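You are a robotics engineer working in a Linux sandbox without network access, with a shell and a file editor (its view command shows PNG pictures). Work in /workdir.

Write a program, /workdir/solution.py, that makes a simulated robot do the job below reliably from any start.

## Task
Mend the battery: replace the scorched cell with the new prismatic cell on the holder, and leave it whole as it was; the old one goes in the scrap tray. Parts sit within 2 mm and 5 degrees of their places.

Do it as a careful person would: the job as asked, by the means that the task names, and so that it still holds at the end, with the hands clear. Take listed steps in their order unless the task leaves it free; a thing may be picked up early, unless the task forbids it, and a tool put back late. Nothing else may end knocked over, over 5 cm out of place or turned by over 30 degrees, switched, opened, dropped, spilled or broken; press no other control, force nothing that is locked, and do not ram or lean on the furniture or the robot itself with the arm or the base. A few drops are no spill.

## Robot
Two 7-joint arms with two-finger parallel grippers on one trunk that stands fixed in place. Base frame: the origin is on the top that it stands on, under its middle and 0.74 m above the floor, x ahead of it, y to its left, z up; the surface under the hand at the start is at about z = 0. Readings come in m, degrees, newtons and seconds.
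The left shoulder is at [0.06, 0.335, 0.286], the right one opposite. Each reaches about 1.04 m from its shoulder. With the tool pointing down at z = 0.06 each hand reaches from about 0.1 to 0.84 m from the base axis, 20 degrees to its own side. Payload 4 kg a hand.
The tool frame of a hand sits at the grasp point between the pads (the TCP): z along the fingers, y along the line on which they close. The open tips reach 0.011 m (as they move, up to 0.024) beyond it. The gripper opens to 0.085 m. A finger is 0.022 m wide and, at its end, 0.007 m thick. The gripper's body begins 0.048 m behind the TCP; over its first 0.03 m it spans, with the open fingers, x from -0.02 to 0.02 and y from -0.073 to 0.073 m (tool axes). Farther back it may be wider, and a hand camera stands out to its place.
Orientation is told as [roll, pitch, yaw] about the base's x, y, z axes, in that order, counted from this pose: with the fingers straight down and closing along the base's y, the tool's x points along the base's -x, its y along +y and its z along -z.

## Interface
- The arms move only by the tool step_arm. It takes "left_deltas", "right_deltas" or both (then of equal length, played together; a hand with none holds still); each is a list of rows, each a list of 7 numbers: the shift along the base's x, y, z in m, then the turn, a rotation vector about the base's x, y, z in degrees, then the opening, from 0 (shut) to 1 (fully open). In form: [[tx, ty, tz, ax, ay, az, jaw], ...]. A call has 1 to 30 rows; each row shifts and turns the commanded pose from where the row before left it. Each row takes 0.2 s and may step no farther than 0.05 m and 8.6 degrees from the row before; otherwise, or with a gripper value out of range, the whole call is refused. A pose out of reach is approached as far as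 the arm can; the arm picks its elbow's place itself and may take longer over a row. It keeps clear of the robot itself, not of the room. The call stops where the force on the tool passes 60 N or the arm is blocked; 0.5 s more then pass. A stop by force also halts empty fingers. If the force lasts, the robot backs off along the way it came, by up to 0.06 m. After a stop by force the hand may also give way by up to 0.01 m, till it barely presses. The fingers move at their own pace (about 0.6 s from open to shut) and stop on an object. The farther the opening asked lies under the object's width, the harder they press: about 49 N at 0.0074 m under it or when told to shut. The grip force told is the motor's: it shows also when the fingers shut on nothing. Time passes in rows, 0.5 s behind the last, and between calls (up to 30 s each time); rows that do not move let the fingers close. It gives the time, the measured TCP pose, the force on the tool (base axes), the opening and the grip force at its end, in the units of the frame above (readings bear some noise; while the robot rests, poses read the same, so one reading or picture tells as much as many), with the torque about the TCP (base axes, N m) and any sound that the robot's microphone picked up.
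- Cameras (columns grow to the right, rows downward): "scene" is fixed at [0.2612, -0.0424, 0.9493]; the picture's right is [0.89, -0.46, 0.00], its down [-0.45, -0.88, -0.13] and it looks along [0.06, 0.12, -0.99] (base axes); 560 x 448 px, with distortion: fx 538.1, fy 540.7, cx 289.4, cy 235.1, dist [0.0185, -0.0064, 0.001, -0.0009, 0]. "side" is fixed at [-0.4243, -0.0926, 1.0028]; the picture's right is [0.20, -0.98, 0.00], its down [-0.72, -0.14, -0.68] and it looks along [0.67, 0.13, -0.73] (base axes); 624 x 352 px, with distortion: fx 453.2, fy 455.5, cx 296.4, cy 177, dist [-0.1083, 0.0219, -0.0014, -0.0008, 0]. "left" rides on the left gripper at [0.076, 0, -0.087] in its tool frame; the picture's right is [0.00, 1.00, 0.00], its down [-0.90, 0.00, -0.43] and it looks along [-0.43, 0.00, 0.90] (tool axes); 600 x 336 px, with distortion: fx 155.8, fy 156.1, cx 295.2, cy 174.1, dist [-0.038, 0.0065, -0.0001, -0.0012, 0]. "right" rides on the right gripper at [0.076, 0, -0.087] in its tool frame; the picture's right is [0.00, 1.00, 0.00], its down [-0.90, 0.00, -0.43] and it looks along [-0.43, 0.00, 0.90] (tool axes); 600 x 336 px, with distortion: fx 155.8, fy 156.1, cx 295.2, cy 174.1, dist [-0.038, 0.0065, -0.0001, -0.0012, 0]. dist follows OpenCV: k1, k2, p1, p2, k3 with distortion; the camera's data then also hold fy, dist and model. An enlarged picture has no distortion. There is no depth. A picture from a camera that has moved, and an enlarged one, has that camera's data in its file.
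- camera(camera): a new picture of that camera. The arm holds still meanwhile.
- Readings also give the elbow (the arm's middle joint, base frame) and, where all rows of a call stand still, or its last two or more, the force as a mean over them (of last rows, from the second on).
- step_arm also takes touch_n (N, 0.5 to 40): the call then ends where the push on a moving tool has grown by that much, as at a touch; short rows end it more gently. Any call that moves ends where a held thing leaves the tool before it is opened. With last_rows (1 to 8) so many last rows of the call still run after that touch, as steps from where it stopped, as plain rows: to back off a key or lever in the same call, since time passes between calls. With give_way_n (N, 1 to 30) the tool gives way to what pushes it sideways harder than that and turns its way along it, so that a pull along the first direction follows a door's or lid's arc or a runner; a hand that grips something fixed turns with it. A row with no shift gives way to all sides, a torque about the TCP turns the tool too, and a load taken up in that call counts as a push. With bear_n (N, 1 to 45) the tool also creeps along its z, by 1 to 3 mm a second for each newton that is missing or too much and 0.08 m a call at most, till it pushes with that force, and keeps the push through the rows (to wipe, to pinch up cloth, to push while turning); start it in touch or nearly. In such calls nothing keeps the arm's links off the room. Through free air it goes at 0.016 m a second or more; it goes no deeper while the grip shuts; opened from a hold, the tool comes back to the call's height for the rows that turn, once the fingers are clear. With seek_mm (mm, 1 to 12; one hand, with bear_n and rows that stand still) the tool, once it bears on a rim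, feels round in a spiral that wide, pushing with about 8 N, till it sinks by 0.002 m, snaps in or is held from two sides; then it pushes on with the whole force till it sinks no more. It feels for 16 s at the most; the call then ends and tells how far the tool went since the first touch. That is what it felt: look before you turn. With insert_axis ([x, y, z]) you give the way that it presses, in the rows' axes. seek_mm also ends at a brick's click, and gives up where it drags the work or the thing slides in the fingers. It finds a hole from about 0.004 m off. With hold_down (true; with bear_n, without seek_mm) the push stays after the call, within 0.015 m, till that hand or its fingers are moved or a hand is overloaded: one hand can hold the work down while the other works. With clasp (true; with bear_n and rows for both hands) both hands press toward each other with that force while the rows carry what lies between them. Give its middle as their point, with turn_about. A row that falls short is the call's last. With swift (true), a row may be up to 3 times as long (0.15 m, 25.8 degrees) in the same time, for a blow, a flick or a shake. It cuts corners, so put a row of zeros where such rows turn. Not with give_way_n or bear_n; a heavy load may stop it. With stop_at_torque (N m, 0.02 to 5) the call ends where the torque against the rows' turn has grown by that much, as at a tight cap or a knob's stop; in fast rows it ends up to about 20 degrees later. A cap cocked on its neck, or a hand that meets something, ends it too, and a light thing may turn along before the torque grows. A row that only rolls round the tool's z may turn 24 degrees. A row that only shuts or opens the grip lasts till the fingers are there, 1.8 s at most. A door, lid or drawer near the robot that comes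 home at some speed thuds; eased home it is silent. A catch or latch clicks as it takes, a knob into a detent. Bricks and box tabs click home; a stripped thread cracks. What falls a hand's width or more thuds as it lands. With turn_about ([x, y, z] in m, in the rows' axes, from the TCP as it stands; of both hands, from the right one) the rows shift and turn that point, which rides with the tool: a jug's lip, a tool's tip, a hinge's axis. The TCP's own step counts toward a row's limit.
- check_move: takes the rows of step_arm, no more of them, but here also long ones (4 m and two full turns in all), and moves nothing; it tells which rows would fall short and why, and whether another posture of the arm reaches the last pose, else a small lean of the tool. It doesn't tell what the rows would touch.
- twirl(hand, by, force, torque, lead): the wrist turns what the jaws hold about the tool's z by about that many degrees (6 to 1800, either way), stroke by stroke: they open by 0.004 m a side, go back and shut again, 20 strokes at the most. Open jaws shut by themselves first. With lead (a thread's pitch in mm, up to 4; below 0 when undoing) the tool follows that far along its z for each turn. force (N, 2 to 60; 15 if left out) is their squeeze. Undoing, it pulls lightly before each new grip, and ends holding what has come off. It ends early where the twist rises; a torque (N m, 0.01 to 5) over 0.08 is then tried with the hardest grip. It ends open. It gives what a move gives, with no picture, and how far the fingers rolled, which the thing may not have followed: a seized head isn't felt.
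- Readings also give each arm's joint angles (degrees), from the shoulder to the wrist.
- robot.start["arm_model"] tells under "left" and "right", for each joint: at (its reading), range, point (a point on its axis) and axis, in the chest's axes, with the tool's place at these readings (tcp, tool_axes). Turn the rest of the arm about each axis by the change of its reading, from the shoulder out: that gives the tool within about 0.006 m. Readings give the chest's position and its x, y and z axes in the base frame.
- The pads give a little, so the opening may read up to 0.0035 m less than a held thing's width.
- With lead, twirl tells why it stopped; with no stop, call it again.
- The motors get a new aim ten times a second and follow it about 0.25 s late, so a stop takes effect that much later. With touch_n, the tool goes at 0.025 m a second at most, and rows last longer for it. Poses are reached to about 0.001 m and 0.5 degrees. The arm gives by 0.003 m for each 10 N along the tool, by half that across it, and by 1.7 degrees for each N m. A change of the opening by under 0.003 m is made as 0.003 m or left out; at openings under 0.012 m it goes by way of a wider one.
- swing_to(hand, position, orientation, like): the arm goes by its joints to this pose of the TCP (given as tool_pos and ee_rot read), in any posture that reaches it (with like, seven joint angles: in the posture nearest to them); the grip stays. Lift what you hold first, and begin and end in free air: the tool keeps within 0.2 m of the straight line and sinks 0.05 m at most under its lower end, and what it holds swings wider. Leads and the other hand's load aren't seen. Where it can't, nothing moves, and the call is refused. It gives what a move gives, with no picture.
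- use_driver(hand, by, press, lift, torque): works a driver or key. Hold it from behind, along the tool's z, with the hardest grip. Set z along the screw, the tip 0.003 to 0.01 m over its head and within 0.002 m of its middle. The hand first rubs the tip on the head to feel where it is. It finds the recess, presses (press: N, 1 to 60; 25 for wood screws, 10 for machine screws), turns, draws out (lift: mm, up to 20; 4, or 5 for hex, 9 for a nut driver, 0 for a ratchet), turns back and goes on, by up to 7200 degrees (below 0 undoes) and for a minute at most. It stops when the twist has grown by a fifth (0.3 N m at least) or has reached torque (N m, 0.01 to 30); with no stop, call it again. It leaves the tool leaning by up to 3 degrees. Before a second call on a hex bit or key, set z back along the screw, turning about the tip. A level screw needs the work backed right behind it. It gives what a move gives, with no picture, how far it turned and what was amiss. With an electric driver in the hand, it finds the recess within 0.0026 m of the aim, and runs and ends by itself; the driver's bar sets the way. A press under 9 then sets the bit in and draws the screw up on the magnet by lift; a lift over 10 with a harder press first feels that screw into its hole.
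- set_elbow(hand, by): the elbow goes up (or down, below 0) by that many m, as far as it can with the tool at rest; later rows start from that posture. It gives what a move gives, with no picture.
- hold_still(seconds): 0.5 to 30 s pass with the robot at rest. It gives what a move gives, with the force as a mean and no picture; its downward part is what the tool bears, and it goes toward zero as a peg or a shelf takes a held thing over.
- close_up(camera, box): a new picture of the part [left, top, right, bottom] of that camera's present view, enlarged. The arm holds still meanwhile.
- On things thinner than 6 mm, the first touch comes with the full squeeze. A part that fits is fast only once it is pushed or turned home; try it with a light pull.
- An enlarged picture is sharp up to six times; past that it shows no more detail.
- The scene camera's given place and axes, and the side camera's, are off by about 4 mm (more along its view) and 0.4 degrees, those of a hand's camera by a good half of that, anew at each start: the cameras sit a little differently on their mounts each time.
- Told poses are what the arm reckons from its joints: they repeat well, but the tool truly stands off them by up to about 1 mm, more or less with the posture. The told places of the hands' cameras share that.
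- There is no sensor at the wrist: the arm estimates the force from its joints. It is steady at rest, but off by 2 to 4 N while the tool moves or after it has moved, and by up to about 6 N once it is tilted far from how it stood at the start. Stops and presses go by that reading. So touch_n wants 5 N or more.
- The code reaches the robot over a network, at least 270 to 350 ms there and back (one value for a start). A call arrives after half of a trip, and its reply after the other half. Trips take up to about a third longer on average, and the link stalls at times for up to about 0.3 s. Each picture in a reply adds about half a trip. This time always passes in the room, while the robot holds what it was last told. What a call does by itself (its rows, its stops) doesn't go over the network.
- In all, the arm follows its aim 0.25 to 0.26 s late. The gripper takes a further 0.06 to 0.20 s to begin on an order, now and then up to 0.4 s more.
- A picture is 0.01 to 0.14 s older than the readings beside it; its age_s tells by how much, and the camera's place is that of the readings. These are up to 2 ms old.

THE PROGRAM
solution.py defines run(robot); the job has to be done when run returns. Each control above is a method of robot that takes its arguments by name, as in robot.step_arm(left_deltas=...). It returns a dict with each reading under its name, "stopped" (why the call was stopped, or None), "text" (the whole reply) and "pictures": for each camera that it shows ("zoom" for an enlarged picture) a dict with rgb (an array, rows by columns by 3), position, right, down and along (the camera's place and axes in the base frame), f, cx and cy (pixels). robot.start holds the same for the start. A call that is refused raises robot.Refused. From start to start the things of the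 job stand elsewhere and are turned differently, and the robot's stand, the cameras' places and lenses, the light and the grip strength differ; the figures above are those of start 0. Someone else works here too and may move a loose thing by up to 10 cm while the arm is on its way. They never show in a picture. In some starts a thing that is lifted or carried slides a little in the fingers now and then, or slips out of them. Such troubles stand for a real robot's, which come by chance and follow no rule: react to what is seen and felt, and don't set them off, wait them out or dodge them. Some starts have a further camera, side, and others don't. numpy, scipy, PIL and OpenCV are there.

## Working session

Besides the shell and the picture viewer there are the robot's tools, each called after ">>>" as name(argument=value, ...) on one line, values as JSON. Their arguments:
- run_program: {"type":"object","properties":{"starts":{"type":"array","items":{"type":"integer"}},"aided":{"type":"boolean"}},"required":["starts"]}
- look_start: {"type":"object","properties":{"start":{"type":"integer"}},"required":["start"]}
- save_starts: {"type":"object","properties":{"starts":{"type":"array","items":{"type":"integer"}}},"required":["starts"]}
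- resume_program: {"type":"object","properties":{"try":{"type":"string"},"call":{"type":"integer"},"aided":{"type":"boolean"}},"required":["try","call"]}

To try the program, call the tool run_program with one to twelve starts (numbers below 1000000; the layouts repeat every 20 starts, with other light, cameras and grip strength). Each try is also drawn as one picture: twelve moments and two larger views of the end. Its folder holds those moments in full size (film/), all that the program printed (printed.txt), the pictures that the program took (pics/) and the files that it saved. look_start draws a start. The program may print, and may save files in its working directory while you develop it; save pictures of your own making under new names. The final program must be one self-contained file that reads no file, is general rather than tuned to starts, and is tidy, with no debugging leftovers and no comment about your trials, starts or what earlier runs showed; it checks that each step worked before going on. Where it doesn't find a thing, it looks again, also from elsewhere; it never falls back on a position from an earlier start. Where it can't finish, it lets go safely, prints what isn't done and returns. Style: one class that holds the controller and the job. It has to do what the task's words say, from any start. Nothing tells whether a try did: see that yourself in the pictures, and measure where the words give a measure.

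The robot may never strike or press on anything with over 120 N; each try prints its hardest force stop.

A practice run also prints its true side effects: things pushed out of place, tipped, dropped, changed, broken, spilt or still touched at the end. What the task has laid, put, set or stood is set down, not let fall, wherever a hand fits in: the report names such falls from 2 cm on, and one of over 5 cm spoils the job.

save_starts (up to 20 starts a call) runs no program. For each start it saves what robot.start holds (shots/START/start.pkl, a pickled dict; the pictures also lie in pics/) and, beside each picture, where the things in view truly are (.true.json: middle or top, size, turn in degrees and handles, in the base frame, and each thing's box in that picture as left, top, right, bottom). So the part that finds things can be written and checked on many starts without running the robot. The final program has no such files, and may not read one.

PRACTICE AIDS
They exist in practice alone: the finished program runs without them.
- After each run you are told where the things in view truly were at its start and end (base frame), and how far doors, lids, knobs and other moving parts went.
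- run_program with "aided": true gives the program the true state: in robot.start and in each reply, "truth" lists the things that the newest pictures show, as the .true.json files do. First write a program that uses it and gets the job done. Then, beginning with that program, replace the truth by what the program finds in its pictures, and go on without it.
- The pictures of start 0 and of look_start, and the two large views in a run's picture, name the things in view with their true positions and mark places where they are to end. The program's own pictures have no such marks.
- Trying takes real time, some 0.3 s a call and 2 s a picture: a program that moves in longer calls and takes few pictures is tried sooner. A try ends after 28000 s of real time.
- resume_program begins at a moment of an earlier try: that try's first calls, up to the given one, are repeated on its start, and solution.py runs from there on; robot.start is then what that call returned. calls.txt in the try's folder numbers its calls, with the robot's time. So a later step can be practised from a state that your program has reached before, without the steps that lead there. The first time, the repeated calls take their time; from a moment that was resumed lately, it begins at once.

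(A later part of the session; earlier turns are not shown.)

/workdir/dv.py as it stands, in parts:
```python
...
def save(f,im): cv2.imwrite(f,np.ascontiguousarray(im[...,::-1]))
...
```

```bash
cd /workdir && cat src/a_head.py
```

```text
"""Mend the battery: swap its scorched cell for the new one and close it again.

One hand holds the case while the other pulls off the lid and the contact bridge and draws the
scorched cell.  Things are found by matching box models to the pictures, and every grasp and every
fit is lined up with a close view from the working hand.  Lengths are in metres, angles in degrees
and poses are 4 x 4 matrices; the part models are written in millimetres.
"""
import collections
import itertools

import cv2
import numpy as np
from scipy import ndimage
from scipy.sparse.csgraph import dijkstra
from scipy.spatial.distance import cdist
from scipy.spatial.transform import Rotation

HANDS = ("right", "left")
SIDES = {"right": -1, "left": 1}
OTHER = {"left": "right", "right": "left"}
FULL_OPENING = 0.085
GREY, GREEN, WHITE, DARK, BLUE, RED, ORANGE, KNOWN = range(8)
BOX_EDGE, MARK_EDGE, FINE_LINE = range(3)
DOWN = np.diag([-1.0, 1.0, -1.0, 1.0])
JOINT_WEIGHTS = np.array([1, 1.2, 0.8, 1, 0.6, 0.7, 0.35])
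SURVEY_HEIGHT, SURVEY_FLOOR = 0.35, 0.28
SURVEY_STANDS = (((0.46, 0.2, 180), (0.24, 0.04, 135), (0.33, 0.38, 0)),
                 ((0.5, 0.04, 180), (0.18, 0.1, 45), (0.4, 0.3, 90)))
TRAVEL_GAP, WORK_GAP = 0.02, 0.003
ATTEMPTS = 20
LEAST_SHARE, LEAST_AGREEMENT = 0.32, 0.1
LEAST_SCORE = {"battery": 0.2, "lid": 0.2, "bridge": 0.1, "new cell": -0.04, "old cell": -0.04,
               "tray": 0.15, "holder": 0.05}


# ---------------------------------------------------------------------------------- geometry
def pose(place=(0, 0, 0), yaw=0.0, pitch=0.0, roll=0.0):
    matrix = np.eye(4)
    matrix[:3, :3] = Rotation.from_euler("xyz", [roll, pitch, yaw], degrees=True).as_matrix()
    matrix[:3, 3] = place
    return matrix


def inverse(matrix):
    return np.linalg.inv(matrix)


def carry(matrix, points):
    """Points of a frame (or of a stack of frames) in the frame above it."""
    return np.asarray(points) @ np.swapaxes(matrix[..., :3, :3], -1, -2) + matrix[..., None, :3, 3]


def shifted(matrix, shift):
    result = matrix.copy()
    result[:3, 3] += shift
    return result


def raised(matrix, height):
    return shifted(matrix, (0, 0, height))


def yaw_of(matrix):
    return np.degrees(np.arctan2(matrix[1, 0], matrix[0, 0]))


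def tilt_of(matrix):
    return np.degrees(np.arccos(np.clip(matrix[2, 2], -1, 1)))


def turn_between(first, second):
    return Rotation.from_matrix(second[:3, :3] @ first[:3, :3].T).as_rotvec(degrees=True)


def is_level(matrix):
    """Whether a pose lies square on one of its faces."""
    return np.abs(matrix[2, :3]).max() > 0.9995


def apart(first, second):
    """Distance and angle between two poses."""
    return np.linalg.norm(second[:3, 3] - first[:3, 3]), np.linalg.norm(turn_between(first, second))


def nearer_way_round(where, other):
    """A pose or the same turned end for end, whichever is more like another."""
    return min(where, where @ FLIP, key=lambda each: apart(each, other)[1])


def backed(tool, distance):
    """A tool pose drawn back along its fingers."""
    return shifted(tool, -distance * tool[:3, 2])


def line_through(poses, stride=0.02, turn=8.0):
    """The given poses with others filled in between them."""
    result = [poses[0]]
    for first, second in zip(poses, poses[1:]):
        distance, angle = apart(first, second)
        count = int(max(distance / stride, angle / turn)) + 1
        for share in np.arange(1, count + 1) / count:
            step = shifted(first, share * (second[:3, 3] - first[:3, 3]))
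            rotation = Rotation.from_rotvec(share * turn_between(first, second), degrees=True)
            step[:3, :3] = rotation.as_matrix() @ first[:3, :3]
            result.append(step)
    return np.array(result)


def grid(*axes):
    return np.stack(np.meshgrid(*axes, indexing="ij"), -1).reshape(-1, len(axes))


def box_corners(box):
    return grid(*np.transpose(box))


def box_distance(box, points):
    excess = np.abs(points - box.mean(0)) - (box[1] - box[0]) / 2
    return np.linalg.norm(np.maximum(excess, 0), axis=-1) + np.minimum(excess.max(-1), 0)


def box_hides(box, points, eye):
    """Whether the box lies on the line from each point to the eye."""
    sight = eye - points + 1e-12
    first, second = (box[0] - points) / sight, (box[1] - points) / sight
    enter, leave = np.minimum(first, second).max(-1), np.maximum(first, second).min(-1)
    return (enter < leave) & (leave > 0)


def beads(first, second, count):
    shares = np.linspace(0, 1, count)[:, None]
    return np.asarray(first)[..., None, :] * (1 - shares) + np.asarray(second)[..., None, :] * shares


# ------------------------------------------------------------------------------- part models
def block(middle, size, colour, marks=(), corner=0.0, outlined=True):
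    """A coloured box.  Marks are (middle, size, colour[, "round"]) and lie flat on its faces."""
    middle, half = np.array(middle, float), np.array(size) / 2

    def colour_at(points):
        result = np.full(len(points), colour)
        for place, extent, paint, *is_round in marks:
            offset = np.abs(points - place) / (np.array(extent) / 2 + 0.01)
            result[(np.linalg.norm(offset, axis=1) if is_round else offset.max(1)) <= 1] = paint
        return result

    def spread(centre, reach, pitch):
        counts = np.maximum(1, np.round(2 * reach / pitch)).astype(int)
        return centre + grid(*[(np.arange(n) + 0.5) * 2 / n - 1 for n in counts]) * reach

    def rim(centre, reach, normal, trim):
        for axis, side in itertools.product(np.flatnonzero(normal == 0), (-1, 1)):
            outward = side * np.eye(3)[axis]
            along = np.abs(np.cross(normal, outward))
            points = spread(centre + outward * reach, along * np.maximum(reach - trim - 1, 0), 2.0)
            yield points, np.tile(outward, (len(points), 1)), trim * along[2] / 1000

    spots, edges = [], []
    for normal in np.vstack([np.eye(3), -np.eye(3)]):
        flat = 1 - np.abs(normal)
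        face = middle + normal * half
        points = spread(face, flat * half, max(5.0, max(size) / 18))
        spots += [(*p, *normal, c) for p, c in zip(points, colour_at(points))]
        for points, outward, radius in rim(face, half, normal, corner) if outlined else ():
            for p, o, inner, outer in zip(points, outward, colour_at(points - outward),
                                          colour_at(points - normal)):
                edges.append((*p, *normal, *o, inner, outer, BOX_EDGE, radius))
        for place, extent, _, *is_round in marks:
            if abs((place - face) @ normal) > 0.01 or np.dot(extent, normal):
                continue
            borders = rim(np.array(place, float), np.array(extent) / 2, normal, 0)
            kind = FINE_LINE if sorted(extent)[1] < 3 else MARK_EDGE
            if is_round:
                angles = np.arange(12) * np.pi / 6
                outward = np.c_[np.cos(angles), np.sin(angles)] @ np.eye(3)[flat > 0]
                borders = [(place + outward * extent / 2, outward, 0)]
            for points, outward, _ in borders:
                for p, o, inner, outer in zip(points, outward, colour_at(points - 0.4 * outward),
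                                              colour_at(points + 0.4 * outward)):
                    if inner != outer and np.all(np.abs(p + 0.4 * o - middle) <= half + 0.01):
                        edges.append((*p, *normal, *o, inner, outer, kind, 0))
    spots, edges = np.array(spots), np.array(edges).reshape(-1, 13)
    spots[:, :3] /= 1000
    edges[:, :3] /= 1000
    return {"boxes": np.array([[middle - half, middle + half]]) / 1000, "spots": spots, "edges": edges}


def joined(colour, *pieces):
    """One model with a main colour from several, each given alone or as (model, pose), turned by half turns only.

    A model has boxes (low and high corner), spots (point, normal, colour) and edges (point, normal
    of the face, way out of the face or mark, inner colour, outer colour, kind, radius of its rounding).
    """
    boxes, spots, edges = [], [], []
    for piece in pieces:
        model, where = piece if isinstance(piece, tuple) else (piece, np.eye(4))
        boxes.append(np.sort(carry(where, model["boxes"]), axis=1))
        for rows, collected, vectors in ((model["spots"], spots, (3,)), (model["edges"], edges, (3, 6))):
            rows = rows.copy()
            rows[:, :3] = carry(where, rows[:, :3])
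            for column in vectors:
                rows[:, column:column + 3] = rows[:, column:column + 3] @ where[:3, :3].T
            collected.append(rows)
    boxes = np.vstack(boxes)

    def outside(points):
        return np.all([box_distance(box, points) > 0 for box in boxes], axis=0)

    spots, edges = np.vstack(spots), np.vstack(edges)
    spots, edges = (rows[outside(rows[:, :3] + 0.0005 * rows[:, 3:6])] for rows in (spots, edges))
    in_shadow = (edges[:, 9] == DARK) & (edges[:, 11] == BOX_EDGE) & (edges[:, 5] > 0)
    edges = edges[~in_shadow | outside(edges[:, :3] + 0.006 * edges[:, 6:9] - 0.001 * edges[:, 3:6])]
    return {"boxes": boxes, "spots": spots, "edges": edges, "colour": colour,
            "bounds": np.array([boxes[:, 0].min(0), boxes[:, 1].max(0)])}


def cell_model(scorched):
    """The plus pole lies toward -y."""
    vent = [((0, 0, 81), (21, 21, 0), ORANGE, "round"), ((0, 0, 81), (13, 13, 0), DARK, "round")]
    faces = [((x, 0, 79), (0, 36, 58), DARK, "round") for x in (-12, 12)]
    if not scorched:
        vent = [((0, 0, 81), (9, 9, 0), WHITE, "round")]
        faces = [((x, 0, 54), (0, 34, 22), WHITE) for x in (-12, 12)]
    cap = [((0, 0, 80.2), (24, 52, 1.6), DARK)] + [((x, 0, 80.2), (0, 52, 1.6), DARK) for x in (-12, 12)]
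    marks = [*faces, *cap, *vent, ((0, -15, 81), (18, 15, 0), RED), ((0, 15, 81), (18, 15, 0), DARK),
             ((0, -26, 73), (14, 0, 10), RED), ((0, 26, 73), (14, 0, 10), DARK)]
    studs = [block((0, y, 84.5), (8, 8, 7), WHITE, outlined=False) for y in (-15, 15)]
    return joined(BLUE, block((0, 0, 40.5), (24, 52, 81), BLUE, marks, corner=2.5), *studs)


CASE = joined(DARK, block((0, 0, 24), (124, 60, 48), DARK, corner=3),
              block((-58, 0, 55), (3, 48, 14), RED, outlined=False),
              block((58, 0, 55), (3, 48, 14), GREY, outlined=False))
LID = joined(WHITE, block((0, 0, 31), (124, 60, 62), WHITE, corner=3,
                          marks=[((s * x, 0, 62), (2, 34, 0), DARK) for s in (-1, 1) for x in (38, 43, 48, 53)]),
             block((0, 0, 69.5), (56, 14, 15), WHITE, outlined=False))
BRIDGE = joined(ORANGE, block((0, 0, 3), (108, 50, 6), ORANGE, corner=3,
                              marks=[((-42, -15, 6), (20, 16.5, 0), RED), ((42, -15, 6), (20, 16.5, 0), DARK)]),
                block((0, 0, 13), (66, 12, 14), ORANGE, outlined=False))
MODELS = {"lid": LID, "bridge": BRIDGE, "new cell": cell_model(False), "old cell": cell_model(True),
          "tray": joined(RED, block((0, 0, 15), (150, 120, 30), RED, corner=6)),
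          "holder": joined(WHITE, block((0, 0, 11), (70, 86, 22), WHITE, [((0, 0, 22), (26, 54, 0), DARK)], 5))}
LID["spots"][LID["spots"][:, 5] < 0, 6] = GREY  # its open side may be lit or in shadow
MODELS["tray"]["solids"] = np.array([[(-75, y, 0), (75, y + 4, 30)] for y in (-60, 56)]
                                    + [[(x, -60, 0), (x + 4, 60, 30)] for x in (-75, 71)]) / 1000
LID_SEAT, BRIDGE_SEAT = pose((0, 0, 0.048)), pose((0, 0, 0.085))
POCKETS = [pose((x, 0, 0.004), 180 * (i % 2)) for i, x in enumerate((-0.042, -0.014, 0.014, 0.042))]
FLIP = pose(yaw=180)
WORK_GRIPS = {"lid": (0.087, 0.014, 0.036), "bridge": (0.031, 0.012, 0.036),
              "new cell": (0.07, 0.052, 0.074), "old cell": (0.07, 0.052, 0.074)}
HOLD_LEANS = ((46, 180), (38, 180), (62, 0), (53, 0))
BENCH_MIDDLE = (0.36, 0)
HOLD_ROOM = np.array([(-0.2, -0.075, 0), (0.2, 0.075, 0.2)])
ON_A_FACE = ((90, 0), (-90, 0), (0, 90), (0, -90), (0, 180))
OTHER_RESTS = {"lid": (*ON_A_FACE, (0, 144), (0, -144)), "bridge": ((0, 142), (0, -142), (0, 180)),
               "new cell": ON_A_FACE, "old cell": ON_A_FACE}
TIPPING_BACK = {"bridge": ((0, 55), (0, -55), (55, 0), (-55, 0))}
LIFTS = {"lid": 0.085, "bridge": 0.05, "new cell": 0.115, "old cell": 0.115}


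def stood(name, turns):
    """A part turned by each of some (pitch, roll) and stood on a level top."""
    result = []
    for pitch, roll in turns:
        turn = pose(pitch=pitch, roll=roll)
        corners = carry(turn, np.vstack([box_corners(box) for box in MODELS.get(name, CASE)["boxes"]]))
        middle = (corners.min(0) + corners.max(0)) / 2
        result.append(shifted(turn, (-middle[0], -middle[1], -corners[:, 2].min())))
    return result


def rests(name):
    """The poses in which a part can lie on a level top, the upright one first."""
    return stood(name, [(0, 0), *OTHER_RESTS.get(name, ())])


def ways_up(name):
    """The poses in which a part may be let go, in ranks: upright, tipping upright by itself, on a side, aslant."""
    upright, *others = rests(name)
    return ([upright], stood(name, TIPPING_BACK.get(name, ())), [rest for rest in others if rest[2, 2] > -0.1],
            [rest for rest in others if -0.9 < rest[2, 2] < -0.1])


def tips_back(place):
    return 10 < tilt_of(place) < 75


def settled(name, place):
    """Where a part comes to rest when it is let go at a place."""
    if not tips_back(place):
        return place
    corners = box_corners(MODELS[name]["boxes"][0])
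    heights = carry(place, corners)[:, 2]
    pivot = corners[heights < heights.min() + 0.001].mean(0, keepdims=True)
    upright = pose(yaw=yaw_of(place))
    return shifted(upright, (carry(place, pivot) - carry(upright, pivot))[0] * (1, 1, 0))


# ------------------------------------------------------------------------ shape of the robot
def tip_reach(opening):
    """How far the fingertips stand beyond the TCP."""
    return 0.024 - 0.057 + np.sqrt(0.057 ** 2 - (opening / 2 - 0.006) ** 2)


def hand_balls(opening):
    """Balls (x, y, z, radius) in the tool frame that cover a hand, its camera and its wrist."""
    half, tip = opening / 2, tip_reach(opening)
    finger = [(x, half + 0.004, tip - z, 0.005) for x in (-0.006, 0.006) for z in (0.005, 0.018, 0.032)]
    finger += [(0, half + 0.011, tip - 0.022, 0.01), (0, half + 0.016, tip - 0.048, 0.015),
               (0, 0.041 + 0.4 * half, -0.052, 0.015), (0, 0.055, -0.076, 0.017),
               (0, 0.01 + half / 2, -0.056, 0.019), (0, 0.02, -0.075, 0.026), (0.064, 0.028, -0.153, 0.02)]
    body = [(0, 0, z, 0.042) for z in (-0.11, -0.14, -0.175, -0.21, -0.25)]
    body += [(-0.045, 0, -0.097, 0.019), (-0.045, 0, -0.112, 0.019), (0.081, 0, -0.101, 0.022),
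             (0.052, 0, -0.117, 0.012), (0.064, 0, -0.153, 0.02), (0, 0, -0.3, 0.05)]
    return np.vstack([finger, np.array(finger) * (1, -1, 1, 1), body])


MAST_BOXES = np.array([[(-0.05, -0.045, 0), (0.052, 0.045, 0.085)], [(-0.105, -0.03, 0.06), (0.068, 0.03, 0.135)],
                       [(-0.3, -0.16, 0.8), (-0.05, 0.16, 1.0)]])
< truncated lines 320-505 >
...t + 0.3)


def is_bare(labels):
    return (labels == GREEN) | (labels >= KNOWN)


def sinking(model, poses, solid):
    """How deep a part at each of some poses would sink into the bench or over some solid points."""
    body = model["boxes"][0]
    gaps = np.hstack([box_distance(body, carry(inverse(poses), solid)), carry(poses, box_corners(body))[..., 2]])
    return np.maximum(-gaps.min(1) - 0.002, 0)


def free_rating(model, views, spot, solid):
    """A function that scores poses near a spot: they are to account for the model's colour there and not sink in."""
    clues, solid = [], solid[np.linalg.norm(solid - spot, axis=1) < 0.08][::3]
    for view in views:
        rows, columns = np.nonzero(view["labels"] == model["colour"])
        rays = np.c_[(np.c_[columns, rows] - view["centre"]) / view["focal"], np.ones(len(rows))] @ view["axes"]
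        rays /= np.linalg.norm(rays, axis=1, keepdims=True)
        rays = rays[np.linalg.norm(np.cross(rays, spot - view["eye"]), axis=1) < 0.07]
        clues += [(view["eye"] + rays[::len(rays) // 50 + 1], view["eye"][None])] if len(rays) else []

    def rate(poses, count):
        frames, body = inverse(poses), model["boxes"][0]
        claimed = sum(box_hides(body, carry(frames, far), carry(frames, eye)).mean(1) for far, eye in clues)
        return match_scores(model, poses, views, count) + claimed / len(views) - 40 * sinking(model, poses, solid)

    return rate


def best_apart(poses, rate, count, distance, angle):
    """A count of the poses that rate best and differ from each other by some distance or angle."""
    scores, chosen = np.concatenate([rate(poses[i:i + 2000]) for i in range(0, len(poses), 2000)]), []
    for candidate in poses[np.argsort(-scores)[:300]]:
        gaps = [apart(candidate, other) for other in chosen]
        if len(chosen) < count and all(gap[0] > distance or gap[1] > angle for gap in gaps):
            chosen.append(candidate)
    return chosen


def ranked(matches):
    return sorted(matches, key=lambda match: -match[0])


def search(model, rests, views, places):
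    """The best matches (score, pose) of a model that lies in one of its rests on one of the places."""
    turns, poses = np.array([pose(yaw=yaw) for yaw in range(0, 360, 20)]), []
    main_colours = np.flatnonzero(np.bincount(model["spots"][:, 6].astype(int)) > 0.1 * len(model["spots"]))
    for rest in rests:
        middles = places + (0, 0, carry(rest, model["bounds"]).mean(0)[2])
        seen = np.array([labels_at(view, middles) for view in views])
        for place in places[np.isin(seen, main_colours).sum(0) > 2 * is_bare(seen).sum(0)]:
            poses.append(pose(place) @ turns @ rest)
    if not poses:
        return []
    guesses = best_apart(np.vstack(poses), lambda some: match_scores(model, some, views, 70), 8, 0.03, 45)
    return ranked(polish(model, guess, views) for guess in guesses)


def search_freely(model, views, guess, solid):
    """The best matches (score, pose) of a model that lies near a guess in any way, leaning or wedged."""
    spot = carry(guess, model["bounds"]).mean(0)
    axes = [*(middle + np.arange(-0.06, 0.061, 0.006) for middle in spot[:2]), np.arange(0.004, 0.16, 0.006)]
    seen = np.array([labels_at(view, grid(*axes)) for view in views])
    votes = np.where(is_bare(seen), -1.5, 0.5 * (seen >= 0) + 0.5 * (seen == model["colour"])).sum(0)
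    middle = grid(*axes)[ndimage.gaussian_filter(votes.reshape([len(axis) for axis in axes]), 2).argmax()]
    rng, poses = np.random.default_rng(0), np.tile(np.eye(4), (20000, 1, 1))
    poses[:16000, :3, :3] = Rotation.from_quat(rng.normal(size=(16000, 4))).as_matrix()
    poses[:16000, :3, 3] = rng.normal(middle, 0.008, (16000, 3))
    poses[16000:, :3, :3] = Rotation.from_rotvec(rng.normal(0, 0.15, (4000, 3))).as_matrix() @ guess[:3, :3]
    poses[16000:, :3, 3] = rng.normal(spot, (0.007, 0.007, 0.02), (4000, 3))
    poses = poses @ pose(-model["bounds"].mean(0))
    rate = free_rating(model, views, middle, solid)
    guesses = best_apart(poses, lambda some: rate(some, 70), 20, 0.015, 25)
    best = ranked(tumble(model, guess, rate) for guess in guesses)[:3]
    return ranked(tumble(model, twin, rate) for _, guess in best for twin in look_alikes(model, guess))


def look_alikes(model, where):
    """A pose and three others in which a model's body fills about the same space."""
    middle, (_, width, height) = pose(model["boxes"][0].mean(0)), np.ptp(model["boxes"][0], axis=0)
    turns = [pose(roll=90), pose(roll=-90)] if abs(width - height) < 0.004 else [FLIP, pose(pitch=180)]
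    return [where @ middle @ turn @ inverse(middle) for turn in (pose(), pose(roll=180), *turns)]


def red_end_votes(model, where, views):
    """How many more points of the case's red end are seen red than otherwise, with the battery at a pose."""
    spots, votes = CASE["spots"][CASE["spots"][:, 6] == RED], 0
    for view in views:
        points, eye = spots[:, :3] + 0.0003 * spots[:, 3:6], carry(inverse(where), view["eye"][None])[0]
        hidden = np.any([box_hides(box, points, eye) for box in model["boxes"]], axis=0)
        seen = labels_at(view, carry(where, spots[~hidden, :3]))
        votes += 2 * np.sum(seen == RED) - np.sum(seen >= 0)
    return votes


def polish(model, guess, views):
    """Slide and turn a pose on the bench till it matches best."""
    for reach in (0.008, 0.004, 0.004, 0.002):
        middle = carry(guess, model["bounds"]).mean(0) * (1, 1, 0)
        moves = [pose(middle + (x * reach, y * reach, 0), 1000 * reach * turn) @ pose(-middle)
                 for x, y, turn in itertools.product((0, -1, 1), repeat=3)]
        poses = np.array(moves) @ guess
        scores = match_scores(model, poses, views, 400)
        guess = poses[scores.argmax()]
    return scores.max(), guess


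def tumble(model, guess, rate):
    """Move and tip a pose freely till it rates best, for a thing that leans on another."""
    rng, middle = np.random.default_rng(0), pose(model["bounds"].mean(0))
    for reach in (0.008, 0.008, 0.006, 0.004, 0.003, 0.002, 0.001):
        changes = np.vstack([np.zeros(6), rng.normal(0, reach, (250, 6))])
        poses = guess @ middle @ np.array([pose(each[:3], *1500 * each[3:]) for each in changes]) @ inverse(middle)
        scores = rate(poses, 300)
        guess = poses[scores.argmax()]
    return scores.max(), guess


def find_edges(model, where, view, reach, outline_only):
    """For each edge point in sight: the point, its pixel direction across the edge, the pixel at
    which the picture shows the edge (NaN if it doesn't) and the pixels per metre across it.
    Fine lines may be blurred away, so they are left out where they don't show."""
    edges = model["edges"]
    eye = carry(inverse(where), view["eye"][None])[0]
    sight = eye - edges[:, :3]
    sight /= np.linalg.norm(sight, axis=1, keepdims=True)
    boxed = edges[:, 11] == BOX_EDGE
    next_face = (sight * edges[:, 6:9]).sum(1)
    keep = ((sight * edges[:, 3:6]).sum(1) > 0.15) & (boxed | (not outline_only))
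    keep &= ~(boxed & (next_face > 0) & ((edges[:, 9] == edges[:, 10]) | (next_face < 0.1)))
    for box in model["boxes"]:
        keep &= ~box_hides(box, edges[:, :3] + 0.0003 * edges[:, 3:6], eye)
    edges, sight = edges[keep], sight[keep]
    corner = edges[:, 3:6] + edges[:, 6:9]
    grazed = np.cross(sight, (0, 0, 1))
    grazed *= np.sign((grazed * corner).sum(1, keepdims=True)) / np.linalg.norm(grazed, axis=1, keepdims=True)
    edges[:, :3] += edges[:, 12:] * (grazed - corner)
    edges = edges[labels_at(view, carry(where, edges[:, :3])) >= 0]
    pixel, along, out = (project(view, carry(where, edges[:, :3] + 1e-4 * way))[0] for way in
                         (0, np.cross(edges[:, 3:6], edges[:, 6:9]), edges[:, 6:9]))
    across = (along - pixel)[:, ::-1] * (1, -1)
    across /= np.linalg.norm(across, axis=1, keepdims=True)
    across *= np.sign(((out - pixel) * across).sum(1, keepdims=True))
    scale = view["focal"][0] / project(view, carry(where, edges[:, :3]))[1]
    if not len(edges):
        return edges[:, :3], across, pixel, scale
    steps = np.arange(-1, 1.001, 0.5 / (span := np.ceil(reach * scale.max()) + 4)) * span
    x, y = np.moveaxis(pixel[:, None] + steps[:, None] * across[:, None], -1, 0).astype(np.float32)
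    profile = cv2.remap(view["smooth"], x, y, cv2.INTER_LINEAR, borderMode=cv2.BORDER_REPLICATE)
    labels = cv2.remap(view["labels"], x, y, cv2.INTER_NEAREST, borderMode=cv2.BORDER_REPLICATE) % KNOWN
    slope = np.linalg.norm(np.roll(profile, -1, 1) - np.roll(profile, 1, 1), axis=-1)
    before, after = np.roll(slope, 1, 1), np.roll(slope, -1, 1)
    inner, outer = np.roll(labels, 4, 1), np.roll(labels, -4, 1)
    fits = (inner == edges[:, 9:10]) & (outer != edges[:, 9:10]) & (slope >= before) & (slope > after) & (slope > 6)
    fits &= np.abs(steps) <= reach * scale[:, None] + 1
    best = (fits * np.sqrt(slope) * np.exp(-(steps / (reach * scale[:, None] + 1)) ** 2)).argmax(1)
    rows = np.arange(len(edges))
    a, b, c = before[rows, best], slope[rows, best], after[rows, best]
    offset = steps[best] + 0.25 * (a - c) / np.minimum(a - 2 * b + c, -1e-6)
    pixel += np.where(fits[rows, best], offset, np.nan)[:, None] * across
    counts = fits[rows, best] | (edges[:, 11] != FINE_LINE)
    return edges[counts, :3], across[counts], pixel[counts], scale[counts]


def fit_edges(model, guess, views, leeway, reach=0.005):
    """Move a pose till the model's edges lie on those of the pictures.

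    leeway tells how far the pose may be off, along and about its own x, y and z.  Gives the pose, and
    the share and the number of the edge points in sight that were found where they belong.
    """
    leeway = np.array(leeway, float)

    def moved(change):
        return guess @ pose(change[:3] * leeway[:3], *(change[3:] * leeway[3:])[::-1])

    def misses(change, found):
        return np.concatenate([((project(view, carry(moved(change), points))[0] - pixel) * across).sum(1) / scale
                               for view, (points, across, pixel, scale) in zip(views, found)])

    change = np.zeros(6)
    for turn, span in enumerate((reach, reach * 0.6, 0.002, 0.0015, 0.001, 0.001)):
        found = [find_edges(model, moved(change), view, span, turn < 2 and reach > 0.003) for view in views]
        for spread in (span, span / 2, span / 4):
            miss = misses(change, found)
            good = np.isfinite(miss)
            slopes = np.array([misses(change + 0.01 * axis, found) - miss for axis in np.eye(6)]).T[good] / 0.01
            weights = 1 / (1 + (miss[good] / spread) ** 2) ** 2 / span ** 2
            change -= np.linalg.solve(slopes.T @ (weights[:, None] * slopes) + np.eye(6),
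                                      slopes.T @ (weights * miss[good]) + change)
    hits = np.abs(misses(change, found)) < 0.0006
    backing = max(least_found(across, np.isfinite(pixel[:, 0])) for _, across, pixel, _ in found)
    return moved(change), min(hits.sum() / max(len(hits), 40), 3 * backing), hits.sum()


def least_found(across, found):
    """The share of edge points found in the worst direction; it is low where a model has slid along its edges."""
    angles = np.radians(np.arange(0, 180, 15))
    weights = (across @ np.array([np.cos(angles), np.sin(angles)])) ** 8
    return np.min((found @ weights + 1) / (weights.sum(0) + 1))


def fit_in_hand(model, tool, held, view):
    """The pose of a part that is held between the pads, where it may have slid or turned; None if unclear."""
    spin = np.abs(held[:3, :3].T)
    leeway = np.r_[spin @ (0.004, 0.001, 0.006), spin @ (0.3, 4, 0.3)]
    slides = grid(np.arange(-0.03, 0.031, 0.005), np.arange(-0.012, 0.03, 0.004), np.arange(-40, 41, 8))
    slid = tool @ np.array([pose((x, 0, z), pitch=pitch) for x, z, pitch in slides]) @ held
    fits = []
    for guess in (tool @ held, *slid[np.argsort(-match_scores(model, slid, [view], 300))[:4]]):
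        where, share, _ = fit_edges(model, guess, [view], leeway)
        distance, angle = apart(tool @ held, where)
        doubt = min(15 * distance + 0.01 * angle, 0.25)
        if share > LEAST_SHARE + doubt / 2:
            fits.append((share + match_scores(model, where[None], [view], 400)[0] - doubt, where))
    return ranked(fits)[0][1] if fits else None


def eye_error(views, openings):
    """How far a hand's camera sits from its given place, from the grey sides of its finger pads.

    The views are given in the tool frame.  The long edges of the pads tell the error across the
    fingers, their ends the error along them.
    """
    def contrasts(errors, outward, back, gap):
        """The change of colour across points of the pads' sides, for each of the errors."""
        result = []
        for (view, opening), side in itertools.product(zip(views, openings), (-1, 1)):
            points = grid([0.011], opening / 2 + np.array(outward), tip_reach(opening) - np.array(back))
            shades = []
            for shift in (np.array(gap), -np.array(gap)):
                pixels = project(view, (points + shift) * (1, side, 1) - errors[:, None])[0].astype(np.float32)
                shades.append(cv2.remap(view["smooth"], pixels, None, cv2.INTER_LINEAR, None, cv2.BORDER_REPLICATE))
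            result.append(np.log((shades[0] + 20) / (shades[1] + 20)))
        return np.concatenate(result, 1)

    def strength(changes):
        return np.minimum(np.abs(changes).max(-1), 0.6).mean(1)

    error, along = np.zeros(3), np.linspace(0.013, 0.027, 8)
    for step, gap in ((0.0004, 0.0004), (0.00005, 0.0002)):
        errors = error + step * grid(np.arange(-30, 31), np.arange(-25, 26), [0])
        inner = np.minimum(contrasts(errors, [0.0016], along, (0, gap, 0)), 0.9).mean((1, 2))
        error = errors[(2 * inner + strength(contrasts(errors, [0.0068], along, (0, gap, 0)))).argmax()]
    errors = error + grid([0], [0], np.arange(-0.014, 0.014, 0.0001))
    tips = strength(contrasts(errors, [0.0008, 0.0025, 0.004, 0.0055], [0.004], (0, 0, 0.0004)))
    return errors[tips.argmax()]


def carve(views):
    """Heights in map cells of all that stands on the mat, and the cells that were never seen through."""
    cells = MAP_ORIGIN + MAP_PITCH * grid(*map(np.arange, (*MAP_SHAPE[:2], MAP_TALLEST)))
    solid = np.ones(len(cells), bool)
    for view in views:
        mat = cv2.erode((view["labels"] == GREEN).astype(np.uint8), np.ones((3, 3)))
        solid[solid] = labels_at(dict(view, labels=mat), cells[solid]) != 1
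    solid = solid.reshape(*MAP_SHAPE[:2], -1)
    return np.cumprod(solid, axis=2).sum(2), solid


def bench_of(heights):
    """The map cells inside the outline of the mat."""
    patches = ndimage.label(ndimage.binary_opening(heights == 0, iterations=2))[0]
    mat = patches == np.bincount(patches[patches > 0], minlength=1).argmax()
    outline = cv2.convexHull(np.argwhere(mat)[:, ::-1].astype(np.int32))
    return cv2.fillConvexPoly(np.zeros(heights.shape, np.uint8), outline, 1) > 0
```

```bash
cd /workdir && sed -n 1,420p src/c_work.py
```

```text
    # ---- choosing grips and places
    def grips(self, name):
        """The grips that suit a part as it lies now, the plainest first; a camera that looks level sees it badly."""
        def rated(grip):
            gaze = (where @ grip.tool)[2, :3] @ HAND_GAZE
            return grip._replace(cost=grip.cost + 200 * max(gaze + 0.55, 0))

        where = self.where(name)
        grips = list(top_grips(name, name in self.fitted) if tilt_of(where) < 20 else handle_end_grips(name))
        if name not in self.fitted:
            grips += [*side_grips(name, where), *scooping_grips(name, where)]
        return sorted(map(rated, grips), key=lambda grip: grip.cost)

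    def pick_way(self, hand, name, grip, other_arm=NO_BALLS):
        target = self.where(name) @ grip.tool
        lifted = raised(target, LIFTS[name])
        near = ("battery",) if name in self.fitted else (name, *self.neighbours(name, 0.01))
        approaches = [backed(target, 0.1)] + [raised(target, 0.1)] * int(tilt_of(target @ DOWN) > 10)
        return cheapest(self.plan(hand, [entry, target, lifted], grip.opening, near, other_arm=other_arm)
                        for entry in approaches)

    def fit_ways(self, hand, name, held, opening):
        """Ways to look at the battery from beside it with a part in the hand and then to put it on."""
        battery = self.things["battery"]
        target = battery @ self.seats[name] @ inverse(held)
        hover = raised(target, LIFTS[name] - 0.005)
        eye = carry(hover, [self.eyes[hand][0]])[0]
        lengthwise = 0.7 * battery[:3, 0] * np.dot(battery[:3, 3] - eye, battery[:3, 0])
        for side in (0.095, -0.095):
            beside = shifted(hover, lengthwise + side * battery[:3, 1])
            if next(self.ways(hand, [beside], opening, ("battery",), (name, held)), None):
                yield self.plan(hand, [beside, hover, target, backed(target, 0.07)], opening, ("battery",))

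    def set_way(self, hand, name, held, opening, places, near, suits=None):
        """The best of the first few ways to set a held part down at one of some poses that suits."""
        def way_to(place):
            target = place @ inverse(held)
            lack = (0.005 if "tray" in near else 0.001) - fingertips(target, opening)[:, 2].min()
            if lack > 0.012 * tips_back(place) or target[2, 2] > -0.3:
                return None
            target = raised(target, max(lack, 0))
            way = self.plan(hand, [raised(target, 0.07), target, backed(target, 0.08)], opening, near, (name, held))
            if not way or (suits and not suits(place)):
                return None
            return way._replace(cost=way.cost + 2 * max(tilt_of(target @ DOWN) - 40, 0))

        return cheapest(itertools.islice(filter(None, map(way_to, places)), 2))

    def tray_way(self, hand, held, opening):
        tray = self.things["tray"]
        places = (tray @ pose((x, 0, 0.004), yaw) @ rest for rest in rests("old cell")[:3]
                  for x in (0, 0.025, -0.025) for yaw in range(0, 360, 45))
        return self.set_way(hand, "old cell", held, opening, places, ("tray",))

    def parking_way(self, hand, name, held, opening, origin, stances, suits=None):
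        """A way to stand a part, now at an origin, on a bare spot that is easy to get at and in nobody's way."""
        size = np.linalg.norm(MODELS[name]["bounds"][1, :2])
        places = MAP_PLACES[self.elbow_room > size + 0.03]
        points = np.c_[places, np.full(len(places), 0.01)]
        costs = np.linalg.norm(places - BENCH_MIDDLE, axis=1) + 0.3 * np.linalg.norm(places - origin[:2, 3], axis=1)
        costs += 0.3 * (np.linalg.norm(places - self.last_seen.get(name, origin)[:2, 3], axis=1) < 0.08)
        costs += 2 * np.maximum(0.12 - self.elbow_room[self.elbow_room > size + 0.03], 0)
        for arm in self.arms.values():
            span = np.linalg.norm(places - arm["points"][0, :2], axis=1)
            costs += 3 * np.maximum(0.29 - span, 0) + np.maximum(span - 0.6, 0)
        for other, where in self.things.items():
            if other != name:
                gaps = box_distance(self.model(other)["bounds"], carry(inverse(where), points)) - size
                wanted = {"holder": 0.03, "tray": 0.04}.get(other, 0.085)
                costs += np.where(gaps < 0.02, np.inf, 4 * np.maximum(wanted - gaps, 0))
        ends = box_distance(HOLD_ROOM, carry(inverse(self.things["battery"]), points)) - size
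        costs += 6 * np.maximum(0.01 - ends, 0) + 0.1 * self.setbacks * self.chance.random(len(costs))
        spots = []
        while len(spots) < 20 and costs.min() < np.inf:
            spots.append(places[costs.argmin()])
            costs[np.linalg.norm(places - spots[-1], axis=1) < 0.06] = np.inf
        heading = yaw_of(origin @ inverse(held) @ DOWN)
        for rest in stances:
            yaw = heading - yaw_of(rest @ inverse(held) @ DOWN)
            poses = (pose((*spot, 0), yaw + turn) @ rest for spot in spots for turn in (0, 60, -60, 120, -120, 180))
            if way := self.set_way(hand, name, held, opening, poses, ("bench",), suits):
                return way
        return None

    def hold_ways(self, hand):
        """Ways for a hand to take the case by one of its ends, under the lid."""
        for end, (lean, flip) in itertools.product((pose(), FLIP), HOLD_LEANS):
            target = self.things["battery"] @ end @ pose((0.0575, 0, 0.027), pitch=lean) @ pose(yaw=flip) @ DOWN
            above = raised(backed(target, 0.025), 0.06)
            for poses in ([backed(target, 0.08), target], [above, backed(target, 0.025), target]):
                ways = list(itertools.islice(self.ways(hand, poses, FULL_OPENING, ("battery",)), 3))
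                yield from ways
                if ways:
                    break

    def pull_plan(self, name, hands, other_arm=NO_BALLS):
        """The best way for one of some hands to pull a part off the battery, and its grip."""
        for _, grips in itertools.groupby(self.grips(name), key=lambda grip: grip.cost):
            plans = [(way._replace(cost=way.cost + grip.cost), grip) for grip in grips for hand in hands
                     if (way := self.pick_way(hand, name, grip, other_arm))]
            if plans:
                return min(plans, key=lambda plan: plan[0].cost)
        return None

    def hold_plan(self, name):
        """The best way to hold the case that lets the other hand pull a part: (cost, hold, way, grip)."""
        best = (np.inf, None, None, None)
        for hold in sorted((way for hand in HANDS for way in self.hold_ways(hand)), key=lambda way: way.cost)[:12]:
            if hold.cost < best[0] - 10:
                arm = self.balls(hold.hand, hold.postures[[0, -1]], FULL_OPENING).reshape(-1, 4)
                plan = self.pull_plan(name, [OTHER[hold.hand]], arm)
                if plan and hold.cost + plan[0].cost < best[0]:
                    best = (hold.cost + plan[0].cost, hold, *plan)
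        return best

    def nudge_plan(self, hand, name):
        """A small shift and turn of the battery, counted from where it first stood, that gives room for a hold."""
        now, tool, best = self.things.pop("battery"), self.tool(hand), (np.inf, None, None)
        for nudge in grid((0, -0.024, 0.024), (0, -0.024, 0.024), (0, -22, 22)):
            x, y, yaw = nudge - self.nudge
            moved = shifted(now @ pose(yaw=yaw), (x, y, 0))
            path = line_through([tool, moved @ inverse(now) @ tool], 0.006, 4)
            if self.plan(hand, [path[len(path) // 2], path[-1]], self.opening(hand), ("bench",),
                         ("battery", inverse(tool) @ now)):
                self.things["battery"] = moved
                cost = self.hold_plan(name)[0] + 600 * np.hypot(*nudge[:2]) + 0.5 * abs(nudge[2])
                del self.things["battery"]
                best = min(best, (cost, nudge, moved), key=lambda plan: plan[0])
        self.things["battery"] = now
        return best[1:]

    # ---- handling
    def carrier(self, name):
        return next((hand for hand in HANDS if self.load[hand] and self.load[hand][0] == name), None)

    def reach_in(self, hand, target):
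        """Go the last stretch to a grip, feeling for anything in the way."""
        start = self.tool(hand)
        if self.move(hand, [target], 0.005, touch_n=10):
            self.move(hand, [start], 0.01)
            raise Setback(f"the {hand} hand met something on its way in")
        self.settle_at(hand, target)

    def close_on(self, hand, name, width):
        opening = self.opening(hand)
        self.set_jaw(hand, 0)
        if abs(self.opening(hand) - width) > 0.004:
            self.set_jaw(hand, opening)
            self.move(hand, [backed(self.tool(hand), 0.05)], 0.01)
            raise Setback(f"the {hand} hand did not get hold of the {name}")

    def take_hold(self, hold, planned):
        """Close the waiting hand on the end of the case, which was at a planned pose, and bear down on it."""
        poses = [self.things["battery"] @ inverse(planned) @ each for each in hold.poses]
        poses = [raised(each, -self.things["battery"][2, 3]) for each in poses]
        self.move(hold.hand, [*poses[:-1], backed(poses[-1], 0.025)][1:], 0.015)
        self.reach_in(hold.hand, poses[-1])
        self.close_on(hold.hand, "case", 0.06)
        self.hold_exit = poses[-2::-1]
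        self.rows(hold.hand, [(0, 0, -0.0015, 0, 0, 0)] * 2)

    def let_go_of_case(self):
        hand, self.holder = self.holder, None
        if hand and self.hold_exit:
            poses, self.hold_exit = self.hold_exit, None
            self.rows(hand, [(0, 0, 0.0015, 0, 0, 0)] * 2)
            self.set_jaw(hand, FULL_OPENING)
            self.move(hand, poses, 0.012)

    def check_unmoved(self, name, planned):
        distance, angle = apart(nearer_way_round(self.things[name], planned), planned)
        if distance > 0.012 or angle > 12:
            self.forget(name)
            raise Setback(f"the {name} has been moved")

    def grasp(self, name, way, grip, hold=None):
        """Look at a part from just above it and close the fingers on it; a hold on the case is taken first."""
        hand, seen = way.hand, "battery" if name in self.fitted else name
        planned = self.things[seen]
        self.set_jaw(hand, grip.opening)
        self.begin(way)
        if hold:
            self.look(hand, seen)
            self.check_unmoved(seen, planned)
            self.take_hold(hold, nearer_way_round(planned, self.things[seen]))
        self.move(hand, [line_through(way.poses[:2], 0.021)[3]], 0.02)
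        self.look(hand, seen)
        self.check_unmoved(seen, planned)
        twins = [(self.where(name) @ turn @ grip.tool, grip.held @ turn) for turn in (pose(), FLIP)]
        target, centred = min(twins, key=lambda twin: apart(twin[0], way.poses[1])[1])
        self.move(hand, [shifted(target, 0.3 * (way.poses[0] - way.poses[1])[:3, 3])], 0.01)
        self.reach_in(hand, target)
        self.close_on(hand, name, grip.width)
        held = inverse(self.tool(hand)) @ target @ centred
        held[1, 3] = centred[1, 3]
        self.load[hand] = name, held
        if name not in self.fitted:
            if not self.look_at_load(hand) or apart(held, self.load[hand][1])[0] > 0.008:
                self.release(hand, grip.opening, way.poses[0])
                raise Setback(f"the {hand} hand has a poor grip on the {name}")
            del self.things[name]

    def pull(self, name):
        """Draw a part straight up out of its seat while the other hand holds the case down."""
        self.empty_hands()
        _, hold, way, grip = self.hold_plan(name)
        if not hold and self.clear_round("battery"):
            _, hold, way, grip = self.hold_plan(name)
        if not hold:
            return self.pull_alone(name)
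        self.set_jaw(hold.hand, FULL_OPENING)
        self.begin(hold)
        self.holder = hold.hand
        self.grasp(name, way, grip, hold)
        hand, start = way.hand, self.tool(way.hand)
        if not self.comes_off(hand, (0.012, 0.008, 0.008, 0.004)):
            self.release(hand, grip.opening, backed(start, 0.06))
            raise Setback(f"the {name} does not come off")
        self.lift_off(hand, name, start)
        return self.let_go_of_case()

    def clear_round(self, crowded):
        """Move the loose parts that crowd a thing, or the ends of the battery; tells whether there were any."""
        moved = False
        for name in [name for name in WORK_GRIPS if name in self.things and name != crowded]:
            inside = carry(inverse(self.things["battery"]), [self.middle(name)])
            at_an_end = crowded == "battery" and box_distance(HOLD_ROOM, inside)[0] < 0
            crowds = at_an_end or crowded in self.neighbours(name, 0.05)
            parking = self.parking(self.things[name], name, rests(name)[:1])
            if crowds and "tray" not in self.neighbours(name, 0) and self.best_grip(name, parking):
                self.set_down(self.fetch(name, parking))
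                moved = True
        return moved

    def pull_alone(self, name):
        """With no room for a hold, lift a part a little: either it comes off or the battery can be nudged by it."""
        plan = self.pull_plan(name, HANDS)
        if not plan:
            raise Setback(f"no hand can get at the {name}")
        self.grasp(name, *plan)
        hand, start = plan[0].hand, self.tool(plan[0].hand)
        if self.comes_off(hand, (0.01,)):
            return self.lift_off(hand, name, start)
        nudge, moved = self.nudge_plan(hand, name)
        if moved is not None:
            target = moved @ inverse(self.things["battery"]) @ self.tool(hand)
            self.rows(hand, [(0, 0, 0.002, 0, 0, 0)] * 4)
            self.move(hand, line_through([self.tool(hand), raised(target, (self.tool(hand) - target)[2, 3])], 0.004, 3))
            self.rows(hand, [(0, 0, -0.002, 0, 0, 0)] * 4)
            self.things["battery"], self.nudge = moved, nudge
        self.release(hand, plan[1].opening, backed(self.tool(hand), 0.07))
        self.look(hand, "battery")
        raise Setback("there was no room to hold the case")

    def comes_off(self, hand, rises):
        """Pull upward in stages till the load is light; if it stays heavy, ease off again."""
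        resting, risen = self.upward_force(hand), 0
        self.sounds = []
        for rise in rises:
            stopped = self.rows(hand, [(0, 0, 0.002, 0, 0, 0)] * round(rise / 0.002) + [np.zeros(6)])
            risen = 0.004 if stopped else risen + rise
            if stopped:
                break
            if resting - self.upward_force(hand) < 8:
                return True
        self.rows(hand, [(0, 0, -risen / 6, 0, 0, 0)] * 6)
        return False

    def lift_off(self, hand, name, start):
        self.fitted.discard(name)
        self.cell_is_tight |= "cell" in name and self.heard("pop")
        self.move(hand, [raised(start, LIFTS[name])], 0.01)

    def release(self, hand, opening, way_out):
        self.load[hand] = None
        self.set_jaw(hand, opening)
        self.move(hand, [way_out], 0.015)

    def release_opening(self, hand):
        return min(self.opening(hand) + 0.022, FULL_OPENING)

    def aim(self, hand, place, planned):
        """The tool pose that brings the load, as it now lies in the fingers, to a place."""
        target = place @ inverse(self.load[hand][1])
        if apart(target, planned)[1] > 12 or apart(target, planned)[0] > 0.03:
            raise Setback(f"the {self.load[hand][0]} has shifted in the fingers")
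        return target

    def lower(self, hand, target, force):
        """Lower the load till it touches; gives how far the tool then is over the target."""
        touched = self.move(hand, [raised(target, 0.012)], 0.005, touch_n=force + 2)
        if not (touched or self.move(hand, [raised(target, -0.008)], 0.003, touch_n=force)):
            return -np.inf
        return (self.tool(hand) - target)[2, 3]

    def set_down(self, way):
        """Stand the load where a way leads, let go and see where it stands."""
        hand, (name, planned) = way.hand, self.load[way.hand]
        self.begin(way)
        if "tray" in way.near and not self.setbacks:
            before = self.things["tray"]
            self.look(hand, "tray")
            self.check_unmoved("tray", before)
        leeway = 0.006 if self.look_at_load(hand) else 0.035
        place = way.poses[1] @ planned
        target = self.aim(hand, place, way.poses[1])
        self.settle_at(hand, raised(target, 0.06))
        height = self.lower(hand, target, 7)
        if tips_back(place) and height < 0:
            self.move(hand, [target])
        elif not -0.007 < height < leeway:
            self.move(hand, [way.poses[0]], 0.015)
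            raise Setback(f"the {name} did not come to rest where it should")
        self.things[name] = settled(name, place)
        self.fallen.discard(name)
        self.release(hand, self.release_opening(hand), backed(self.tool(hand), 0.07))
        self.look(hand, name)

    def parking(self, origin, name, stances):
        return lambda hand, held, opening: self.parking_way(hand, name, held, opening, origin, stances)

    def park(self, hand, onward=None):
        """Set the load down on the bench as upright as can be, if possible where a plain grip can take it further."""
        def suits(place):
            self.things[name] = place
            if tilt_of(place) < 20:
                plan = self.best_grip(name, onward, 1)
            else:
                plan = self.best_grip(name, self.parking(place, name, upright), 170)
            del self.things[name]
            return bool(plan)

        name, held = self.load[hand]
        origin = self.tool(hand) @ held
        upright, tipping, on_a_side, aslant = ways_up(name)
        on_a_side.sort(key=lambda rest: -rest[2, :3] @ origin[2, :3])
        choices = [(upright, suits)] * bool(onward) + [(upright + tipping, None), (on_a_side, suits)]
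        for stances, test in [*choices, (on_a_side + aslant, None)]:
            if way := self.parking_way(hand, name, held, self.release_opening(hand), origin, stances, test):
                return self.set_down(way)
        raise Setback(f"no place to put the {name} down")

    def empty_hands(self):
        for hand in HANDS:
            if self.load[hand]:
                self.park(hand)

    def fetch(self, name, onward):
        """Get a loose part into a hand that can bring it where it is to go, by way of a better place if need be.

        onward(hand, held, opening) gives the way on from the grip, if there is one.
        """
        for _ in range(5):
            if hand := self.carrier(name):
                if way := onward(hand, self.load[hand][1], self.release_opening(hand)):
                    return way
                self.park(hand, onward)
            self.empty_hands()
            way, grip = self.best_grip(name, onward) or self.relay_grip(name)
            self.grasp(name, way, grip)
            self.move(way.hand, [raised(self.tool(way.hand), LIFTS[name])], 0.015)
        raise Setback(f"cannot bring the {name} to its place")

    def best_grip(self, name, onward, dearest=np.inf):
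        """The best way to a loose part and grip on it from which there is a way onward."""
        best, least = None, np.inf
        for grip, hand in itertools.product(self.grips(name), HANDS):
            if grip.cost < min(least - 40, dearest) and (way := self.pick_way(hand, name, grip)):
                lying, state = self.things.pop(name), self.state
                self.state = {**state, hand + "_joint angles": way.postures[-1]}
                further = onward(hand, grip.held, min(grip.width + 0.022, FULL_OPENING))
                self.things[name], self.state = lying, state
                if further and grip.cost + way.cost + further.cost < least:
                    best, least = (way, grip), grip.cost + way.cost + further.cost
        return best

    def relay_grip(self, name):
        """A grip by which a part can be stood upright at a better place, or at least be turned toward that."""
        for stances in ways_up(name):
            if stances and (plan := self.best_grip(name, self.parking(self.things[name], name, stances))):
                return plan
        if not self.clear_round(name):
            self.push_clear(name)
        self.forget(name)
        raise Setback(f"no hand could get at the {name} where it lay")

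    def room_round(self, name, where):
        """How far a loose part at a pose would be from all else."""
        cells = (carry(where, box_corners(MODELS[name]["bounds"]))[:, :2] - MAP_ORIGIN[:2]) / MAP_PITCH
        return min(*self.gaps_round(name, where).values(), *ndimage.map_coordinates(self.elbow_room, cells.T, order=1))

    def push_ways(self, name):
        """Ways for shut fingers to push a part along the bench to where there is more room, the roomiest first."""
        where, body, pushes = self.things[name], MODELS[name]["boxes"][0], []
        corners, room = carry(where, box_corners(body)), self.room_round(name, where)
        floor = corners[:, 2].min() * (corners[:, 2].min() > 0.012)
        for yaw, length in itertools.product(range(0, 360, 15), (0.05, 0.09, 0.13)):
            runs = np.arange(length, 0, -0.02)[:, None] * pose(yaw=yaw)[:3, 0]
            rooms = [self.room_round(name, shifted(where, run)) for run in runs]
            if min(rooms) > min(room, 0.01) - 0.004 and rooms[0] > room + 0.01:
                whim = 0.005 * self.setbacks * self.chance.random()
                pushes.append((min(rooms[0], 0.06) - 0.1 * length + whim, yaw, length))
        for (_, yaw, length), aside in itertools.product(ranked(pushes), (0, 0.012, -0.012)):
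            line = pose((*corners.mean(0)[:2], floor), yaw) @ pose((0, aside, 0))
            trail = grid(np.arange(-0.09, 0, 0.002), [0], [0.004, 0.015, 0.03, 0.045])
            behind = trail[box_distance(body, carry(inverse(where) @ line, trail)) < 0.022, 0].min(initial=0)
            for turn, lean, hand in itertools.product((90, -90, 0, 180), (0, 25, -25), HANDS):
                start = line @ pose((behind, 0, 0), turn, lean) @ DOWN
                start = backed(start, (floor + 0.003 - fingertips(start, 0)[:, 2].min()) / -start[2, 2])
                end = shifted(start, (length + 0.012) * line[:3, 0])
                if self.plan(hand, [raised(start, 0.1), start], 0, (name, *self.neighbours(name, 0.03))):
                    near, lying = ("bench", *self.neighbours(name, 0.03)), self.things.pop(name)
                    way = self.plan(hand, [raised(start, 0.1), start, end, raised(end, 0.1)], 0, near)
                    self.things[name] = lying
                    if way:
                        yield way

    def push_clear(self, name):
        """Push a part that can't be gripped out into the open; it then has to be found again."""
        way = next(self.push_ways(name), None)
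```

```bash
cd /workdir && python3 -c "
from PIL import Image
import glob
fs=['398_zoom','402_scene','404_left','408_zoom','410_zoom','414_zoom','427_zoom','440_zoom','454_zoom']
ims=[Image.open(f'runs/032_start55/pics/{f}.png').convert('RGB') for f in fs]
W=Image.new('RGB',(1500,1200))
for i,im in enumerate(ims):
    im.thumbnail((500,400)); W.paste(im,((i%3)*500,(i//3)*400))
W.save('/tmp/m.png')"
```

```text
(no output)
```

View /tmp/m.png

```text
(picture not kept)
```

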